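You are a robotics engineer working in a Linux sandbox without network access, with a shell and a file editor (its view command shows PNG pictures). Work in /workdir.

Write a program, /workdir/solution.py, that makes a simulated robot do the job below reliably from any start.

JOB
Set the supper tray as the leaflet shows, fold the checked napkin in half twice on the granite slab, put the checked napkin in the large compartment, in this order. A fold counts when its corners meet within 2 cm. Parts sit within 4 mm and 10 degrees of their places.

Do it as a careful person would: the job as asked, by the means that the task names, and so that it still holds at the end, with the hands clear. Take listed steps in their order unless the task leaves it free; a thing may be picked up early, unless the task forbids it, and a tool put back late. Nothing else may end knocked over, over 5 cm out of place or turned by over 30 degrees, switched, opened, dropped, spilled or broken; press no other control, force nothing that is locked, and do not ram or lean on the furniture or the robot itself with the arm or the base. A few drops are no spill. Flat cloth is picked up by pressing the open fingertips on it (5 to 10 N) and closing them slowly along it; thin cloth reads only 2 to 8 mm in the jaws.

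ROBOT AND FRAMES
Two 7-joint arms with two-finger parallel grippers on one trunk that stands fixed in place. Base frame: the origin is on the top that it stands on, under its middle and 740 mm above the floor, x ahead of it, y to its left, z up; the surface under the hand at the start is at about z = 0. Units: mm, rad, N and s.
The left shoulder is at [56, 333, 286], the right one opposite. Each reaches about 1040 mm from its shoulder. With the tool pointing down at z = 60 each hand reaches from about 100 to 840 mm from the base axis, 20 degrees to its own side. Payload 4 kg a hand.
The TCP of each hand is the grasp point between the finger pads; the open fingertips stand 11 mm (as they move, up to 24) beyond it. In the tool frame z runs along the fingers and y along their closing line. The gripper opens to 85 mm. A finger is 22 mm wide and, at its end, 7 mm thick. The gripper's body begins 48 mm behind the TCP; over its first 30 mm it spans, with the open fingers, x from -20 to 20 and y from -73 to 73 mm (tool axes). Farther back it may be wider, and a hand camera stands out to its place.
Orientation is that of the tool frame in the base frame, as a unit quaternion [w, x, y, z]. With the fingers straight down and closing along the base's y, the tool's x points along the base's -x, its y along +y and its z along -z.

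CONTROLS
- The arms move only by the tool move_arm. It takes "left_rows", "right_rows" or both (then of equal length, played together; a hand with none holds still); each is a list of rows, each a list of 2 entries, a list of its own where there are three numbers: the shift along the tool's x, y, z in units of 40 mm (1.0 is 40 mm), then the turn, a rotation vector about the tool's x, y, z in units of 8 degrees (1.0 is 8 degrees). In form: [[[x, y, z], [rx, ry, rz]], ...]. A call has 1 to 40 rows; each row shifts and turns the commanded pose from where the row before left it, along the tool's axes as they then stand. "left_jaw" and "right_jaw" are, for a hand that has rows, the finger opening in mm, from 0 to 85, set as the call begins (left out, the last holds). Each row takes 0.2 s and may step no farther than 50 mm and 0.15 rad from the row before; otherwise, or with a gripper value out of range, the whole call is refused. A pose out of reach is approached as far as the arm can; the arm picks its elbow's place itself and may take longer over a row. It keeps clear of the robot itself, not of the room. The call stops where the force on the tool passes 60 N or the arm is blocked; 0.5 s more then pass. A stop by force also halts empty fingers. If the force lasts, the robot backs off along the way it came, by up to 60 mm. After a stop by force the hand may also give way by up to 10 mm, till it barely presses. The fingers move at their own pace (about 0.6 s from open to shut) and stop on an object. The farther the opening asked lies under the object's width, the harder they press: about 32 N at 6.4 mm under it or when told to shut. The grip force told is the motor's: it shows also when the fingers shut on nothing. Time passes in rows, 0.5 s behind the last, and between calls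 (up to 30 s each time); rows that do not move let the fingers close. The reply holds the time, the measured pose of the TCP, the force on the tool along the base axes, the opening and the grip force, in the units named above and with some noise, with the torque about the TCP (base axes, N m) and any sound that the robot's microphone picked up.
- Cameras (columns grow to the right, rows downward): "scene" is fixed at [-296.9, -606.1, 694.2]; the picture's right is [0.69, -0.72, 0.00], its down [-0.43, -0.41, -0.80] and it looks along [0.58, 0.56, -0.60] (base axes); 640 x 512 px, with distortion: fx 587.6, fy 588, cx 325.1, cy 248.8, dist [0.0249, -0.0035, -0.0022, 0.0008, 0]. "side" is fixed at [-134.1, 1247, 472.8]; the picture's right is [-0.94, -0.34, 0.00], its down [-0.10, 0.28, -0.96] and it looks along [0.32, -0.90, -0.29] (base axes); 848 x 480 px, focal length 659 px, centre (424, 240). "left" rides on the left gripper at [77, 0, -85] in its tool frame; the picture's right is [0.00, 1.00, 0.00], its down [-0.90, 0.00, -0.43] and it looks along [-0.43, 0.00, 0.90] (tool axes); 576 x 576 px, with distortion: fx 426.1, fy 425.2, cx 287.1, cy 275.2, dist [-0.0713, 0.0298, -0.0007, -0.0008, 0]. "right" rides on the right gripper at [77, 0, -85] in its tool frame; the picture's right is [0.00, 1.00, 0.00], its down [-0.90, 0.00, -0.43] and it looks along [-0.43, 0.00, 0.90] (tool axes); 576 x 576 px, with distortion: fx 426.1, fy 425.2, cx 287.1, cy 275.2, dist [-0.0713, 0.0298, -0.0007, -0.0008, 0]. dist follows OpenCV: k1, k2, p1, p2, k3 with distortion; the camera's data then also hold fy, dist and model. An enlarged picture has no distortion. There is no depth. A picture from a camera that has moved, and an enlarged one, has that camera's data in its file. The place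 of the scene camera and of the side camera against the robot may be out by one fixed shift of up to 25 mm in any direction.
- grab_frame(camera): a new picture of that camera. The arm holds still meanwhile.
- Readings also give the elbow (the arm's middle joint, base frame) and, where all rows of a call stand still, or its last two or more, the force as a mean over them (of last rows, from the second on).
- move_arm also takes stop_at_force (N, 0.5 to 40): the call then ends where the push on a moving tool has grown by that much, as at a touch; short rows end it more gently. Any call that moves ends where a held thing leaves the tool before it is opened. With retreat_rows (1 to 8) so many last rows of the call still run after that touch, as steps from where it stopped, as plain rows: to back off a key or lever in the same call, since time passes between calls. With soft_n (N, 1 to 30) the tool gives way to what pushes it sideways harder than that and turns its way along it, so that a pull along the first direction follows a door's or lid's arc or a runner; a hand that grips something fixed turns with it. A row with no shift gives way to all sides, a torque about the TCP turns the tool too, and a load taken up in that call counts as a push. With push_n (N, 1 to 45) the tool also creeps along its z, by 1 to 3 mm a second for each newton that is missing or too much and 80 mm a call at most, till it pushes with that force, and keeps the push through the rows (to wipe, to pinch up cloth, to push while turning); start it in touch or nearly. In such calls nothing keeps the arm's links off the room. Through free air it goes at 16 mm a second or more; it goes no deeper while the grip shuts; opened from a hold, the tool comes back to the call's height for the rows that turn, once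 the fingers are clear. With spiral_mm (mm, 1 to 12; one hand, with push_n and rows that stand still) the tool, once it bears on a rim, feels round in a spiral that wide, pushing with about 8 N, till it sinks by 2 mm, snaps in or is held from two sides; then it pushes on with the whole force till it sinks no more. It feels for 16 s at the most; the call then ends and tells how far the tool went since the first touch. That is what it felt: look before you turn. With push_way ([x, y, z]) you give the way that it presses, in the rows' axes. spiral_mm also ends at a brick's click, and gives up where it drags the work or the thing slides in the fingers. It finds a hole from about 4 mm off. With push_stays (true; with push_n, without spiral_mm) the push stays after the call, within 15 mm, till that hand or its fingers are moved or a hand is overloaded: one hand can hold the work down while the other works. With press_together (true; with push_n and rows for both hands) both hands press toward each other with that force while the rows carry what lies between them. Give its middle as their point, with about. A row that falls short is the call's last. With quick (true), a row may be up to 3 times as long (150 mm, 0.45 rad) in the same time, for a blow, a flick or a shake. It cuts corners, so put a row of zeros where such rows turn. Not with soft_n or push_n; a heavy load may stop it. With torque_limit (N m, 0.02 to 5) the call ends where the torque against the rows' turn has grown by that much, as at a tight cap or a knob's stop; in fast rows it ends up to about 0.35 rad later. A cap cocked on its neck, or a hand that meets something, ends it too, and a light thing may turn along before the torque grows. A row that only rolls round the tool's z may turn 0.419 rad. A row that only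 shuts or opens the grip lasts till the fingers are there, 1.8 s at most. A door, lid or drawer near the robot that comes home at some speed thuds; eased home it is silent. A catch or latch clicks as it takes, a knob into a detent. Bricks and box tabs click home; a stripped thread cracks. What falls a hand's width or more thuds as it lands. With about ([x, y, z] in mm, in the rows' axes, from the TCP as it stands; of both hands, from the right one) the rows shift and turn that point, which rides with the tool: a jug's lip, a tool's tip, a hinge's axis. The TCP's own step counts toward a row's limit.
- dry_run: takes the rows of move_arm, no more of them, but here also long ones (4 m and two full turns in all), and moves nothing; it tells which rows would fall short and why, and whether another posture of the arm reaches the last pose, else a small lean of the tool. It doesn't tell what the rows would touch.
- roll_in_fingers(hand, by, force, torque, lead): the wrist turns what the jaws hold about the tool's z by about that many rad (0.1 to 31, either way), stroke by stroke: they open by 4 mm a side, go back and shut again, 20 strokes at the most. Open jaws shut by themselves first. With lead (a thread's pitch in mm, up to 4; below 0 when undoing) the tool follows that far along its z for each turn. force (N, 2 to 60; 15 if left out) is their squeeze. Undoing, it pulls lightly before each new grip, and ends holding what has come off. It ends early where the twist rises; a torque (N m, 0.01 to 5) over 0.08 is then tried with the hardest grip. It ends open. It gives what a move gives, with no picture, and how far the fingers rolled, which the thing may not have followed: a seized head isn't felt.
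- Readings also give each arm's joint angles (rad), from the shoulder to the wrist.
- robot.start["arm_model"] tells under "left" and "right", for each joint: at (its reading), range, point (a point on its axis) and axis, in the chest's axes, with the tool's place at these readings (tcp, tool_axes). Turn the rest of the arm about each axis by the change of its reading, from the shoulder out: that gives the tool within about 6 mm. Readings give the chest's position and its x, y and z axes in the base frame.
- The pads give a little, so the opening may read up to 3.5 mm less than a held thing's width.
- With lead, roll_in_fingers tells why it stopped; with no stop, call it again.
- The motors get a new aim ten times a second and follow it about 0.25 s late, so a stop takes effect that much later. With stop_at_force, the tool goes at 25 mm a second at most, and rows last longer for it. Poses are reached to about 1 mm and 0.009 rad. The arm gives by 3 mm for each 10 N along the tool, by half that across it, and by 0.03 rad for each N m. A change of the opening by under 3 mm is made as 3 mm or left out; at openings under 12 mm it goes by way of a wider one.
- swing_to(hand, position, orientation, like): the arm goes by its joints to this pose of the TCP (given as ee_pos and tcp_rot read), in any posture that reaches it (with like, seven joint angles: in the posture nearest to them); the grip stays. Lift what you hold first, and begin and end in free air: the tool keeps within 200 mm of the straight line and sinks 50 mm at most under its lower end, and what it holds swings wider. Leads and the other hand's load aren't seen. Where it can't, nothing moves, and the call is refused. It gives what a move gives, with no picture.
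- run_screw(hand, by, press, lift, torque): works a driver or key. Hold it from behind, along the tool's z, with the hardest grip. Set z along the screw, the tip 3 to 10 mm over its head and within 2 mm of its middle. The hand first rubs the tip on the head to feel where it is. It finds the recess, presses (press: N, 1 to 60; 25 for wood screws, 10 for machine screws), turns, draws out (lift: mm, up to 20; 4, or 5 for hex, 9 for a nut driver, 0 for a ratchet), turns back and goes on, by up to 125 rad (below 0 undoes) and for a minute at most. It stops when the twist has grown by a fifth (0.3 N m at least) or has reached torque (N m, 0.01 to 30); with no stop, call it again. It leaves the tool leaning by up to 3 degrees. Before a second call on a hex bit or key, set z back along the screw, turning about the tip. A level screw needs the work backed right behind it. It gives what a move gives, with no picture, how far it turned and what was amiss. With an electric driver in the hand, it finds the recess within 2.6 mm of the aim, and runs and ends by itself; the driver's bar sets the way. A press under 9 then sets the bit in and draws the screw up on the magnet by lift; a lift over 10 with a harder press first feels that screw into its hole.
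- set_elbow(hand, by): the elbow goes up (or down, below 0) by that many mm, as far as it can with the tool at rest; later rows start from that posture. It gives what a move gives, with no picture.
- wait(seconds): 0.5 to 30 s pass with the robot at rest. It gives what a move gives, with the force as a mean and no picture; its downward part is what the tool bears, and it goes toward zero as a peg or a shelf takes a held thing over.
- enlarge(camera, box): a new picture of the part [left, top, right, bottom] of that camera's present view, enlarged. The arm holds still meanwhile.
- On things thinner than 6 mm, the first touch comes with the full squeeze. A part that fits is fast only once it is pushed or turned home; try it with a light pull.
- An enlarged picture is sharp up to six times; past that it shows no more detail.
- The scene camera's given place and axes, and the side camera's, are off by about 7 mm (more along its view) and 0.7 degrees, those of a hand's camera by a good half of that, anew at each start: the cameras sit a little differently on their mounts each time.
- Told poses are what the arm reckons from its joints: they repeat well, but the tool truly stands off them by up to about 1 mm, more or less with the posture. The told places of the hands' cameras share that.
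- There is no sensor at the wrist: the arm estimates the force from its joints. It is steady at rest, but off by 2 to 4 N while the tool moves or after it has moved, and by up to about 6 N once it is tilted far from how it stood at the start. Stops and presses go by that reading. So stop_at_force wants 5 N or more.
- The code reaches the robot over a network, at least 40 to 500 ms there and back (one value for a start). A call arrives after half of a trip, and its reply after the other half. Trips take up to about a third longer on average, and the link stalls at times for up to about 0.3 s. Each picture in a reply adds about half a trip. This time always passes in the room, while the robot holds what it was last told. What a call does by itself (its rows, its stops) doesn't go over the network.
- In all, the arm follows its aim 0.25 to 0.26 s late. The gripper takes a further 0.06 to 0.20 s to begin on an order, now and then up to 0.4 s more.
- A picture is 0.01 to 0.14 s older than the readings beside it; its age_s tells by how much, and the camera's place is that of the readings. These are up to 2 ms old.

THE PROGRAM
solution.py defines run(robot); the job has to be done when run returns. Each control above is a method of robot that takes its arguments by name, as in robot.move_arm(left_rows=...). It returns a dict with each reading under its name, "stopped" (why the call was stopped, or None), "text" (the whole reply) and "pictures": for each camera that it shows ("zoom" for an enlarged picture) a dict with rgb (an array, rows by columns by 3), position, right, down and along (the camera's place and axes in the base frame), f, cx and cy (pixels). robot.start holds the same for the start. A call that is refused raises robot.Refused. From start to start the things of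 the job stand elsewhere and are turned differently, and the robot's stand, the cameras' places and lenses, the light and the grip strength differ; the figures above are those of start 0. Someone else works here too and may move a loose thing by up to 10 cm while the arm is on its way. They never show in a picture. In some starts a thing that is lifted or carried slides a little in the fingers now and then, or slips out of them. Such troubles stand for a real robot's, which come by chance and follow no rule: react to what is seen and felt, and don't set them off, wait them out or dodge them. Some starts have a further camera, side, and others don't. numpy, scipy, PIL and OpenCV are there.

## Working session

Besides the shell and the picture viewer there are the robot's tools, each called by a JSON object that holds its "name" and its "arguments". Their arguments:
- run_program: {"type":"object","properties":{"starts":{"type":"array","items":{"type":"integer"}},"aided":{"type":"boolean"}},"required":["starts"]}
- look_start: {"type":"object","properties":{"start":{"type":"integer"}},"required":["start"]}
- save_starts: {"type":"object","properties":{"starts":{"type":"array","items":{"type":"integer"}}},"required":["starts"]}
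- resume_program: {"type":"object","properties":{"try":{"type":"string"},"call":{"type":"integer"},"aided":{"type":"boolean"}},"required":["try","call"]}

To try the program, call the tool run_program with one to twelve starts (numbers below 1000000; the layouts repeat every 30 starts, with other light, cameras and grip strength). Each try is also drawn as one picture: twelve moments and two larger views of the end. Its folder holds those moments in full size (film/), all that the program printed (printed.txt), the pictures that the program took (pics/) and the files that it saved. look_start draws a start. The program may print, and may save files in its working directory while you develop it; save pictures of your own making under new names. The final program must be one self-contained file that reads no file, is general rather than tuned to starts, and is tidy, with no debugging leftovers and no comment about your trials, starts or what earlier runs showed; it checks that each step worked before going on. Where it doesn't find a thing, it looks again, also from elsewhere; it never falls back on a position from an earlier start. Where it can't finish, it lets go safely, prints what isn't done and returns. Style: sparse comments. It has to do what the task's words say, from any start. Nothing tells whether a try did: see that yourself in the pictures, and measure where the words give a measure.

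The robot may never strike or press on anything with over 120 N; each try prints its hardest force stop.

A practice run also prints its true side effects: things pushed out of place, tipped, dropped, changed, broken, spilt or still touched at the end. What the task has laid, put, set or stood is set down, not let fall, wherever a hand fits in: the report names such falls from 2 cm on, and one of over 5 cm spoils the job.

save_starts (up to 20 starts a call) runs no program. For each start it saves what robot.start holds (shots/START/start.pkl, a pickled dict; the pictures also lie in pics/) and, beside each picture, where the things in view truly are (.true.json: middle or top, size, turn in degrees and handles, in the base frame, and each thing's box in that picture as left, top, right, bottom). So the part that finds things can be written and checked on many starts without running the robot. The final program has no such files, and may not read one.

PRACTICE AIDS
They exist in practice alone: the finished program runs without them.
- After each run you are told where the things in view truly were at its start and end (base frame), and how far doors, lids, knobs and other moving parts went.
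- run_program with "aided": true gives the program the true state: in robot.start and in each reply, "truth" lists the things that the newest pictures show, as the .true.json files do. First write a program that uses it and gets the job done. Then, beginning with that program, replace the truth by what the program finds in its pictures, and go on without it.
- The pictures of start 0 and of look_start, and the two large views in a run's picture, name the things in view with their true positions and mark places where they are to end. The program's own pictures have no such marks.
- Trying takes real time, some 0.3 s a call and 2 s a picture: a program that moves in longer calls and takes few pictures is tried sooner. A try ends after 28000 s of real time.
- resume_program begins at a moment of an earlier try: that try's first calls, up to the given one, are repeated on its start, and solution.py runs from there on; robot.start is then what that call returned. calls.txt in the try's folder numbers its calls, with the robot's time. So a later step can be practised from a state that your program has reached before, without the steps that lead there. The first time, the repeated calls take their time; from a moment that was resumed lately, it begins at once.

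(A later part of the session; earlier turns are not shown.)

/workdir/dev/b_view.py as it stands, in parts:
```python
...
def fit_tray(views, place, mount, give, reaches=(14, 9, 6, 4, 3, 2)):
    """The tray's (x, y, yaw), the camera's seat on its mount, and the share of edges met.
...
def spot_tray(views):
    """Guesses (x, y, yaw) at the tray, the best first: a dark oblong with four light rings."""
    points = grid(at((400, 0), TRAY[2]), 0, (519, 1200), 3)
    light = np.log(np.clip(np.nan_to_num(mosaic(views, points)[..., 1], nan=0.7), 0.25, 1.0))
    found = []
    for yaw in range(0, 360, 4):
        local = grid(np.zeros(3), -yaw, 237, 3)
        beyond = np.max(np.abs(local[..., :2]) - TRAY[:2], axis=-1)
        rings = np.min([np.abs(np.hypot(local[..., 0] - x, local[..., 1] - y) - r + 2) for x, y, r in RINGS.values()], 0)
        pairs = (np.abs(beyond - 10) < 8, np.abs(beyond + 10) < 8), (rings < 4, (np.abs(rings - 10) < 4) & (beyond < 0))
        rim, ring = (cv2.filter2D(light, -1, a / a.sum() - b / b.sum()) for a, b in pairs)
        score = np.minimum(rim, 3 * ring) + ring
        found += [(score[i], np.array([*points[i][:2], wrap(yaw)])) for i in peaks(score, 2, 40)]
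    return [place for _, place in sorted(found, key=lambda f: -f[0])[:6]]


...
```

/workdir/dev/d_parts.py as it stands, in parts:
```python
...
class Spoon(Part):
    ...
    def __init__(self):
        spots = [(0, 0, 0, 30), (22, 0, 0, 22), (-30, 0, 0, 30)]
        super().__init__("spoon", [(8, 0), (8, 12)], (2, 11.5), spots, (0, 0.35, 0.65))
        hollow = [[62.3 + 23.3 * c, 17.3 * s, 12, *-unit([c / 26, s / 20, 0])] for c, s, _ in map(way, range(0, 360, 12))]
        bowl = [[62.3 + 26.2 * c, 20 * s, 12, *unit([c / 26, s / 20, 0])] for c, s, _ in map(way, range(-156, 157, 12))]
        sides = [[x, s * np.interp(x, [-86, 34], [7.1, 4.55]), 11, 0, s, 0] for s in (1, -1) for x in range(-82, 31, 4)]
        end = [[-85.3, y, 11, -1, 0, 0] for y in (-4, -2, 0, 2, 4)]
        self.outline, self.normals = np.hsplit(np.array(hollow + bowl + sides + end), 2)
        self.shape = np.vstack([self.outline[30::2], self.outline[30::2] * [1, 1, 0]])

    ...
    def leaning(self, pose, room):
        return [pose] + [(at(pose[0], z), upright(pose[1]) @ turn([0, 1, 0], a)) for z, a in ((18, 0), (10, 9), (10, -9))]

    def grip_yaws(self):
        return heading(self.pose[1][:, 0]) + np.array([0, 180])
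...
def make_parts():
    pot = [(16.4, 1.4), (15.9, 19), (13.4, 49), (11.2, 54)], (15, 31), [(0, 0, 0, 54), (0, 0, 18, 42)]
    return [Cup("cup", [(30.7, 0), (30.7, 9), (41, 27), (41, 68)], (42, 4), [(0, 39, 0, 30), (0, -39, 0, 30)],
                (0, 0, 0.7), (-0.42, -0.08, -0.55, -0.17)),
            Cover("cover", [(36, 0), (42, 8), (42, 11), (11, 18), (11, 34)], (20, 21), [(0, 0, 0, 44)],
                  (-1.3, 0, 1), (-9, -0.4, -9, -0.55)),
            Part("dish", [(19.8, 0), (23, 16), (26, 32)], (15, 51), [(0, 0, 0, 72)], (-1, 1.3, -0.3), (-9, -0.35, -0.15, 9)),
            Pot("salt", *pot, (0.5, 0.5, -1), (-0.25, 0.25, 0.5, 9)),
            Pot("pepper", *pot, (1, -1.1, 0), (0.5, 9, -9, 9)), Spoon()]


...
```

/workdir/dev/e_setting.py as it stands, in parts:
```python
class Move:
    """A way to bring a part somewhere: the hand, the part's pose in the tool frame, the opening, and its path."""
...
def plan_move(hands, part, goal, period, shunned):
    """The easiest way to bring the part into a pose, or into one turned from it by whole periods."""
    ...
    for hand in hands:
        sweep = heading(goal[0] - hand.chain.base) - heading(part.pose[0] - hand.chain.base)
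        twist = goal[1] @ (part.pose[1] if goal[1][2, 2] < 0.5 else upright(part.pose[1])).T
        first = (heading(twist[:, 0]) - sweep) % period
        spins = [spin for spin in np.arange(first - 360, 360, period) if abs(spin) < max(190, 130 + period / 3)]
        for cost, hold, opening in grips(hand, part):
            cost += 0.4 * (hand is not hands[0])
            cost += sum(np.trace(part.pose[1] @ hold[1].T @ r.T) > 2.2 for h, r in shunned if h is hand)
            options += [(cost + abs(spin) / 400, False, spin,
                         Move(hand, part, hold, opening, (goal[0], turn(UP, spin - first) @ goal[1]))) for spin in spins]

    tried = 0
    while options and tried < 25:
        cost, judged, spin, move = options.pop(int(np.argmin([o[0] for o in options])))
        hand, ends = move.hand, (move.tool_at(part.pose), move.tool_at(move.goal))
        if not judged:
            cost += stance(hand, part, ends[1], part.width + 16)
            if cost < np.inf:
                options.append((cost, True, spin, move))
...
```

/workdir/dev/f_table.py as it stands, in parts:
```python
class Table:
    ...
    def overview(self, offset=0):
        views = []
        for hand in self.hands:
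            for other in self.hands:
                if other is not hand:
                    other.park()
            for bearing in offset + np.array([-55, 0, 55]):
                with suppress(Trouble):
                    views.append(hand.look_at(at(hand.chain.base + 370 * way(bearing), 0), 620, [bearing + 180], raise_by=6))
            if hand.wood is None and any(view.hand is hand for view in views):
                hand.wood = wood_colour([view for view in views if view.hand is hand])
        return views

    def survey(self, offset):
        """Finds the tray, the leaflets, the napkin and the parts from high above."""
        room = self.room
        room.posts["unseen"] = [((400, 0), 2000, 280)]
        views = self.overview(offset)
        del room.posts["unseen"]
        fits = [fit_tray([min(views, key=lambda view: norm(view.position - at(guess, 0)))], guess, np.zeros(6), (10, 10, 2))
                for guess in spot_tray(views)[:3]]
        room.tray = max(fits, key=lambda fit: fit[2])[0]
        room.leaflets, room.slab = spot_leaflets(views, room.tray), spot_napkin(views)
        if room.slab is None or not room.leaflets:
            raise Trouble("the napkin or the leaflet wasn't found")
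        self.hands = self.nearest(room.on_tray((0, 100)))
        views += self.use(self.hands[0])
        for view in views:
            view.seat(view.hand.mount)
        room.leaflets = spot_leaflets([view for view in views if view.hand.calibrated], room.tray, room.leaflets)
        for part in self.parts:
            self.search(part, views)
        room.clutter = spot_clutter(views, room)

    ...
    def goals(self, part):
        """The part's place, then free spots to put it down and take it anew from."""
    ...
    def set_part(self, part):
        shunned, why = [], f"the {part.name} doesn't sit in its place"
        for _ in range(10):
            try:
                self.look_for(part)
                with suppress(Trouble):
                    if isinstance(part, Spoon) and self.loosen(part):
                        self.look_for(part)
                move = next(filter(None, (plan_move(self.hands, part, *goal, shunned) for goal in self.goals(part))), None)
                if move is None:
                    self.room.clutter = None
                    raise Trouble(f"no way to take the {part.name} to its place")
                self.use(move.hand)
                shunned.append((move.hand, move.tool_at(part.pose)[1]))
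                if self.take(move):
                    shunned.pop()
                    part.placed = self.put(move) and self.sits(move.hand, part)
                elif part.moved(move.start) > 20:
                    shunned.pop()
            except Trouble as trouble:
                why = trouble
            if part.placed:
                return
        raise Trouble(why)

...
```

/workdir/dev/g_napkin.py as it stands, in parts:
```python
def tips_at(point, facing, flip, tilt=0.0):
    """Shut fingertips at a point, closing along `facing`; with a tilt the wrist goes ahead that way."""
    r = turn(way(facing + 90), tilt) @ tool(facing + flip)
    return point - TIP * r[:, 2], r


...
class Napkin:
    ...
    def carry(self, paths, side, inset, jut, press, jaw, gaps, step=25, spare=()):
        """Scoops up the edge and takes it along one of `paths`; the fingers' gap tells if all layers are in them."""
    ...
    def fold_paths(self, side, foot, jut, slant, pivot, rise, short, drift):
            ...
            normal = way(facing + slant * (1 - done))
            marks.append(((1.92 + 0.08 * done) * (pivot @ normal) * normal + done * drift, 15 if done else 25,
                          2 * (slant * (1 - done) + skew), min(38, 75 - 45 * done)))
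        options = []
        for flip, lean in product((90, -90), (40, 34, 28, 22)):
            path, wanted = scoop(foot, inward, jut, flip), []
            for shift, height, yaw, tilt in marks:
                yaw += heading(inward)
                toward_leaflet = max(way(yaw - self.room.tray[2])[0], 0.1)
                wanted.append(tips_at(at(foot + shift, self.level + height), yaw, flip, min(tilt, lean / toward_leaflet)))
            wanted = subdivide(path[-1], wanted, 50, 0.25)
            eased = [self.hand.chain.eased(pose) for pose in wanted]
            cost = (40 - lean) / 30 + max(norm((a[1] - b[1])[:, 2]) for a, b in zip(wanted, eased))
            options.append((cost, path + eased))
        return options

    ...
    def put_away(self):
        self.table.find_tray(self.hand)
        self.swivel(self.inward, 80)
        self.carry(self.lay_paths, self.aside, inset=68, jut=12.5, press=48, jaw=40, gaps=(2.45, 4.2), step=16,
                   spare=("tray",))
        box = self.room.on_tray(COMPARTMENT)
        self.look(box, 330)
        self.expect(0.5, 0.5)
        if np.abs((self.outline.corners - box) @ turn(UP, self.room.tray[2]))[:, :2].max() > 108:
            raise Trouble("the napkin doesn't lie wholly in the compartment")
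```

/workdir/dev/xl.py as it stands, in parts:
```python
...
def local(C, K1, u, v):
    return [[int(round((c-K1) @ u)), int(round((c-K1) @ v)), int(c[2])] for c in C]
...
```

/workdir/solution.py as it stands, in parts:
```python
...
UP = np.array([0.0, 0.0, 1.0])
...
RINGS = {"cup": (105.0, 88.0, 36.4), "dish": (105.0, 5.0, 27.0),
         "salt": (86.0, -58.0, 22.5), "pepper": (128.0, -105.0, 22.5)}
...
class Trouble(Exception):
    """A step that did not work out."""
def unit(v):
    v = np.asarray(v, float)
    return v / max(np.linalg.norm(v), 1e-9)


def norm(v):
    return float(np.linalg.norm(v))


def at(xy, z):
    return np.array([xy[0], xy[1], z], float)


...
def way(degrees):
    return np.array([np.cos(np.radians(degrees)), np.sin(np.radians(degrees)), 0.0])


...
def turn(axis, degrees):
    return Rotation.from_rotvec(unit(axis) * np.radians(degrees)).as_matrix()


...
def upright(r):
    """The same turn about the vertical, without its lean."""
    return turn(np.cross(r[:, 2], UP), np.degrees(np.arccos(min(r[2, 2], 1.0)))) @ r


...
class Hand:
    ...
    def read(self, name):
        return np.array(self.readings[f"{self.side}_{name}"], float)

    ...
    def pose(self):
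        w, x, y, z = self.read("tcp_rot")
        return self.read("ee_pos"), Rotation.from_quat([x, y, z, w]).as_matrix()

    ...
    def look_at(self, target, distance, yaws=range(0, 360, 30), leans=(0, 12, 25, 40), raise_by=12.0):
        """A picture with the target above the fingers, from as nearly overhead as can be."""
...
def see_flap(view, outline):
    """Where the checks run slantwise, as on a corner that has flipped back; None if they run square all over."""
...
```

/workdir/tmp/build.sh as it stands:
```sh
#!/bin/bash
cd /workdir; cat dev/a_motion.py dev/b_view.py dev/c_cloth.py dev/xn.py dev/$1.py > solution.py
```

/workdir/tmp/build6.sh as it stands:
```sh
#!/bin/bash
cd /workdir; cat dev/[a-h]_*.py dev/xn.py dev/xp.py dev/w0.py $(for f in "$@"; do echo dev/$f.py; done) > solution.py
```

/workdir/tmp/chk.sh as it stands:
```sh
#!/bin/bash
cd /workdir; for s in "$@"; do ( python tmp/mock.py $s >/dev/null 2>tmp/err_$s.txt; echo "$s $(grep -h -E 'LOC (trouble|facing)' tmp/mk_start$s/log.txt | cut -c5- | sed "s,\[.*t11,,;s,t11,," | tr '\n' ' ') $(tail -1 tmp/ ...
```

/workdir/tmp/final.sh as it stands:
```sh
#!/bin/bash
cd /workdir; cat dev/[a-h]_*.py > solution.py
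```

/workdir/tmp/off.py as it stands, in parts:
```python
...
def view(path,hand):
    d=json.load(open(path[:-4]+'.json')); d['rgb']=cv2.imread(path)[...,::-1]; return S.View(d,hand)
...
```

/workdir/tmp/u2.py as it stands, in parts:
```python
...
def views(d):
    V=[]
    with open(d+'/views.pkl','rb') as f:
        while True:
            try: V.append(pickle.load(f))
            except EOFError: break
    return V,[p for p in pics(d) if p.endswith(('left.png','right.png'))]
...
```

```bash
cd /workdir && python - <<'EOF'
import re
def sub(f,a,b):
    s=open(f).read(); assert s.count(a)==1,(f,a,s.count(a)); open(f,'w').write(s.replace(a,b))
sub('dev/b_view.py',"""        rings = np.min([np.abs(np.hypot(local[..., 0] - x, local[..., 1] - y) - r + 2) for x, y, r in RINGS.values()], 0)
""","""        rings = np.min([np.abs(np.hypot(local[..., 0] - x, local[..., 1] - y) - r + 2)
                        for x, y, r in RINGS.values()], axis=0)
""")
sub('dev/d_parts.py',"""-unit([c / 26, s / 20, 0])] for c, s, _ in map(way, range(0, 360, 12))]
""","""-unit([c / 26, s / 20, 0])]
                  for c, s, _ in map(way, range(0, 360, 12))]
""")
sub('dev/d_parts.py',"""        return [pose] + [(at(pose[0], z), upright(pose[1]) @ turn([0, 1, 0], a)) for z, a in ((18, 0), (10, 9), (10, -9))]
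""","""        return [pose] + [(at(pose[0], z), upright(pose[1]) @ turn([0, 1, 0], a))
                         for z, a in ((18, 0), (10, 9), (10, -9))]
""")
sub('dev/d_parts.py',"""(15, 51), [(0, 0, 0, 72)], (-1, 1.3, -0.3), (-9, -0.35, -0.15, 9)),
""","""(15, 51), [(0, 0, 0, 72)],
                 (-1, 1.3, -0.3), (-9, -0.35, -0.15, 9)),
""")
sub('dev/e_setting.py',"""            options += [(cost + abs(spin) / 400, False, spin,
                         Move(hand, part, hold, opening, (goal[0], turn(UP, spin - first) @ goal[1]))) for spin in spins]
""","""            for spin in spins:
                move = Move(hand, part, hold, opening, (goal[0], turn(UP, spin - first) @ goal[1]))
                options.append((cost + abs(spin) / 400, False, spin, move))
""")
sub('dev/f_table.py',"""                    views.append(hand.look_at(at(hand.chain.base + 370 * way(bearing), 0), 620, [bearing + 180], raise_by=6))
""","""                    target = at(hand.chain.base + 370 * way(bearing), 0)
                    views.append(hand.look_at(target, 620, [bearing + 180], raise_by=6))
""")
sub('dev/f_table.py',"""        fits = [fit_tray([min(views, key=lambda view: norm(view.position - at(guess, 0)))], guess, np.zeros(6), (10, 10, 2))
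                for guess in spot_tray(views)[:3]]
""","""        fits = [fit_tray([min(views, key=lambda view: norm(view.position - at(guess, 0)))], guess, np.zeros(6),
                         (10, 10, 2)) for guess in spot_tray(views)[:3]]
""")
sub('dev/f_table.py',"""                move = next(filter(None, (plan_move(self.hands, part, *goal, shunned) for goal in self.goals(part))), None)
""","""                moves = (plan_move(self.hands, part, *goal, shunned) for goal in self.goals(part))
                move = next(filter(None, moves), None)
""")
sub('dev/g_napkin.py',"""                toward_leaflet = max(way(yaw - self.room.tray[2])[0], 0.1)
                wanted.append(tips_at(at(foot + shift, self.level + height), yaw, flip, min(tilt, lean / toward_leaflet)))
""","""                toward_leaflet = max(way(yaw - self.room.tray[2])[0], 0.1)
                tilt = min(tilt, lean / toward_leaflet)
                wanted.append(tips_at(at(foot + shift, self.level + height), yaw, flip, tilt))
""")
sub('dev/g_napkin.py',"self.carry(self.lay_paths, self.aside, inset=68,","self.carry(self.lay_paths, self.aside, inset=72,")
s=open('dev/g_napkin.py').read()
s=s.rstrip('\n')+"""
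        if see_flap(self.view, self.outline) is not None:
            raise Trouble("a corner of the napkin has flipped back")
"""
open('dev/g_napkin.py','w').write(s)
EOF
awk 'length>120 {print FILENAME":"FNR": "$0}' dev/[a-h]_*.py; bash tmp/final.sh; python -m pyflakes solution.py 2>&1 | head; python -c "import ast;ast.parse(open('solution.py').read())"; wc -l solution.py; cat dev/w1.py | head -70
```

```text
python3.13: No module named pyflakes
1673 solution.py

def run(robot):
    T = setup2(robot); N = Napkin(T); log('LOC variant', start_no() % 30)
    try: N.first_fold(); N.second_fold(); N.put_away()
    except Trouble as e: log('LOC trouble', e)
```

```bash
cd /workdir && head -30 tmp/mock.py; time (bash tmp/build6.sh; bash tmp/chk.sh 0 3); bash tmp/final.sh
```

```text
import pickle,sys,os,importlib.util,numpy as np,json,cv2,time
from scipy.spatial.transform import Rotation
spec=importlib.util.spec_from_file_location('solution','/workdir/solution.py')
os.makedirs('/workdir/tmp/mk_start%s'%sys.argv[1],exist_ok=True); os.chdir('/workdir/tmp/mk_start%s'%sys.argv[1]); open('log.txt','w').close()
S=importlib.util.module_from_spec(spec); spec.loader.exec_module(S)
class Robot:
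    class Refused(Exception): pass
    def __init__(s,n):
        s.start=pickle.load(open('/workdir/shots/%d/start.pkl'%(n%30),'rb')); s.r=dict(s.start); s.ch={h:S.Chain(s.start,h) for h in('left','right')}; s.n=0
        s.t0=list({t['name']:t for c in ('right','left','scene','side') for t in json.load(open('/workdir/shots/%d/pics/000_%s.true.json'%(n%30,c)))['things']}.values()); s.held=None
        s.c=np.array([t for t in s.t0 if t['name']=='checked napkin'][0]['own_corners']); s.start['truth']=s.truth(); s.rows=0; s.mid=s.c.mean(0); s.size=np.array([161.,161.]); s.yaw=0
    def truth(s):
        out=[dict(t) for t in s.t0]
        for t in out:
            if t['name']=='checked napkin': t['own_corners']=s.c.tolist()
        return out
    def out(s,text=""):
        s.c[:,2]=30 if os.environ.get("UP") else s.c[:,2]
        s.r.update(text=text,stopped=None,truth=s.truth()); return dict(s.r)
    def put(s,h,p,R,q):
        x,y,z,w=Rotation.from_matrix(R).as_quat(); s.r[h+'_ee_pos']=p.round(1).tolist(); s.r[h+'_tcp_rot']=[w,x,y,z]; s.r[h+'_joint angles']=q.tolist()
    def move_arm(s,**k):
        for h in('left','right'):
            if h+'_rows' not in k: continue
            p=np.array(s.r[h+'_ee_pos'])
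            w,x,y,z=s.r[h+'_tcp_rot']; R=Rotation.from_quat([x,y,z,w]).as_matrix()
            W={'soup cup':5,'soup cup cover':22,'relish dish':51,'salt pot':31,'pepper pot':31,'beech soup spoon':12}
            near=min((t for t in s.t0 if t['name'] in W),key=lambda t:abs(np.linalg.norm((t['centre']-p-15*R[:,2])[:2])-39*(t['name']=='soup cup')))
            if s.held and k.get(h+'_jaw',0)>5:
                t=s.held[0]; z0=66 if 'cover' in t['name'] else 6; t['centre'][2]=z0+t['size'][2]/2; t['foot_top_z']=[z0,z0+t['size'][2]]; s.held=None; s.r[h+'_finger_gap']=k[h+'_jaw']
0 trouble in survey the cup wasn't found trouble in survey the cup wasn't found trouble in survey the cup wasn't found  
3 trouble in survey the cup wasn't found trouble in survey the cup wasn't found trouble in survey the cup wasn't found  
real	0m22.958s
user	0m40.062s
sys	0m3.730s
```

```bash
cd /workdir && sed -n 30,80p tmp/mock.py; ls dev; time (bash tmp/build6.sh w1; bash tmp/chk.sh 0 3); bash tmp/final.sh
```

```text
                t=s.held[0]; z0=66 if 'cover' in t['name'] else 6; t['centre'][2]=z0+t['size'][2]/2; t['foot_top_z']=[z0,z0+t['size'][2]]; s.held=None; s.r[h+'_finger_gap']=k[h+'_jaw']
            elif k.get(h+'_jaw',9)<5 and np.linalg.norm(near['centre']-p)<75:
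                s.held=(near,R.T@(near['centre']-p),near['yaw']-S.heading(R[:,1])); s.r[h+'_finger_gap']=W[near['name']]
            elif h+'_jaw' in k:
                if s.r[h+'_finger_gap']>5 and k[h+'_jaw']<5: s.g=p
                if s.r[h+'_finger_gap']<5 and k[h+'_jaw']>5 and p[2]<80:
                    d=(p-s.g)[:2]; ax=int(abs(d[1])>abs(d[0])); sg=np.sign(d[ax]); c=s.c.copy()
                    if s.n<2:
                        for i in range(4):
                            if (c[i,ax]-c[:,ax].mean())*sg<0:
                                j=min((j for j in range(4) if (c[j,ax]-c[:,ax].mean())*sg>0),key=lambda j:abs(c[j,1-ax]-c[i,1-ax])); s.c[i]=c[j]
                        s.mid[ax]+=sg*81; s.size[ax]/=2
                    else: s.mid[:2]=p[:2]+80*S.unit(S.at(R[:,2],0))[:2]
                    s.n+=1
                s.r[h+'_finger_gap']=max(k[h+'_jaw'],(1.6,2.0,2.9)[min(s.n,2)])
            w,x,y,z=s.r[h+'_tcp_rot']; R=Rotation.from_quat([x,y,z,w]).as_matrix(); q=np.array([s.r[h+'_joint angles']])
            assert 1<=len(k[h+'_rows'])<=40
            for d,r in k[h+'_rows']:
                assert np.linalg.norm(d)*40<=50*(1+2*k.get("quick",0)) and np.linalg.norm(r)*8<=8.6*(1+2*k.get("quick",0)); s.rows+=1
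                p=p+R@np.array(d)*40; R=R@Rotation.from_rotvec(np.radians(8*np.array(r))).as_matrix(); q,_,_=s.ch[h].approach(q,(p,R),3)
            if k.get('push_n') and s.r[h+'_finger_gap']>60:
                p0=np.array(s.r[h+'_ee_pos']); a=sum(r[2] for d,r in k[h+'_rows'])*-8; T=S.turn(S.UP,a); s.c=(s.c-p0)@T.T+p0+(p-p0)*[1,1,0]; s.mid=T@(s.mid-p0)+p0+(p-p0)*[1,1,0]
                s.yaw+=a
                if abs(s.yaw)>60: q4=round(s.yaw/90); s.yaw-=90*q4; s.size=s.size[::-1].copy() if q4%2 else s.size
            s.put(h,p,R,q[0])
            if s.held: t=s.held[0]; t['centre']=(p+R@s.held[1]).tolist(); t['yaw']=s.held[2]+S.heading(R[:,1])
        return s.out()
    def swing_to(s,hand,position,orientation,like):
        w,x,y,z=orientation; s.put(hand,np.array(position),Rotation.from_quat([x,y,z,w]).as_matrix(),np.array(like)); return s.out()
    def grab_frame(s,camera): return {'pictures':{camera:s.start['pictures'].get(camera)},'truth':s.truth(),'text':''}
    def enlarge(s,camera,box): return {'pictures':{'zoom':s.start['pictures'].get(camera)},'truth':s.truth(),'text':''}
R=Robot(int(sys.argv[1]))
def fake(view,near,half=270):
    ce=R.mid.copy(); sz=R.size
    O=S.Outline(ce,R.yaw,[np.array([ce+sz[k%2]*S.way(R.yaw+90*k)+t*S.way(R.yaw+90*k+90) for t in np.arange(-sz[1-k%2]+12,sz[1-k%2]-12,3)]) for k in range(4)]); O.whole=True; return O
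os.environ["MOCK"]="1"; S.see_rim=lambda v,near,n,reach:(S.at([t for t in R.t0 if t["name"]=="granite slab"][0]["top"],0)-193*n,n)
S.see_napkin=fake; S.fit_tray=lambda v,p,m,*c,**k:(p,m,1.0)
t=time.time(); S.run(R); print('cpu %.1f rows %d'%(time.time()-t,R.rows),end=' ')
a_motion.py
b_view.py
c_cloth.py
d_parts.py
e_setting.py
f_table.py
g_napkin.py
h_run.py
kin_test.py
v1.py
w0.py
w1.py
w2.py
w3.py
w4.py
w5.py
w6.py
w7.py
w8.py
w9.py
x1.py
x10.py
x11.py
x12.py
x13.py
x14.py
x15.py
x16.py
x17.py
x18.py
x19.py
x2.py
x20.py
x21.py
x22.py
x3.py
x4.py
x5.py
x6.py
x7.py
x8.py
x9.py
xl.py
xlib.py
xm.py
xn.py
xp.py
y0.py
y1.py
y2.py
y3.py
y4.py
y5.py
y6.py
yq.py
z0.py
z1.py
z2.py
z3.py
z4.py
z5.py
z6.py
3 facing -90 trouble a corner of the napkin has flipped back  
0 facing -91  
real	0m4.809s
user	0m8.902s
sys	0m0.228s
```

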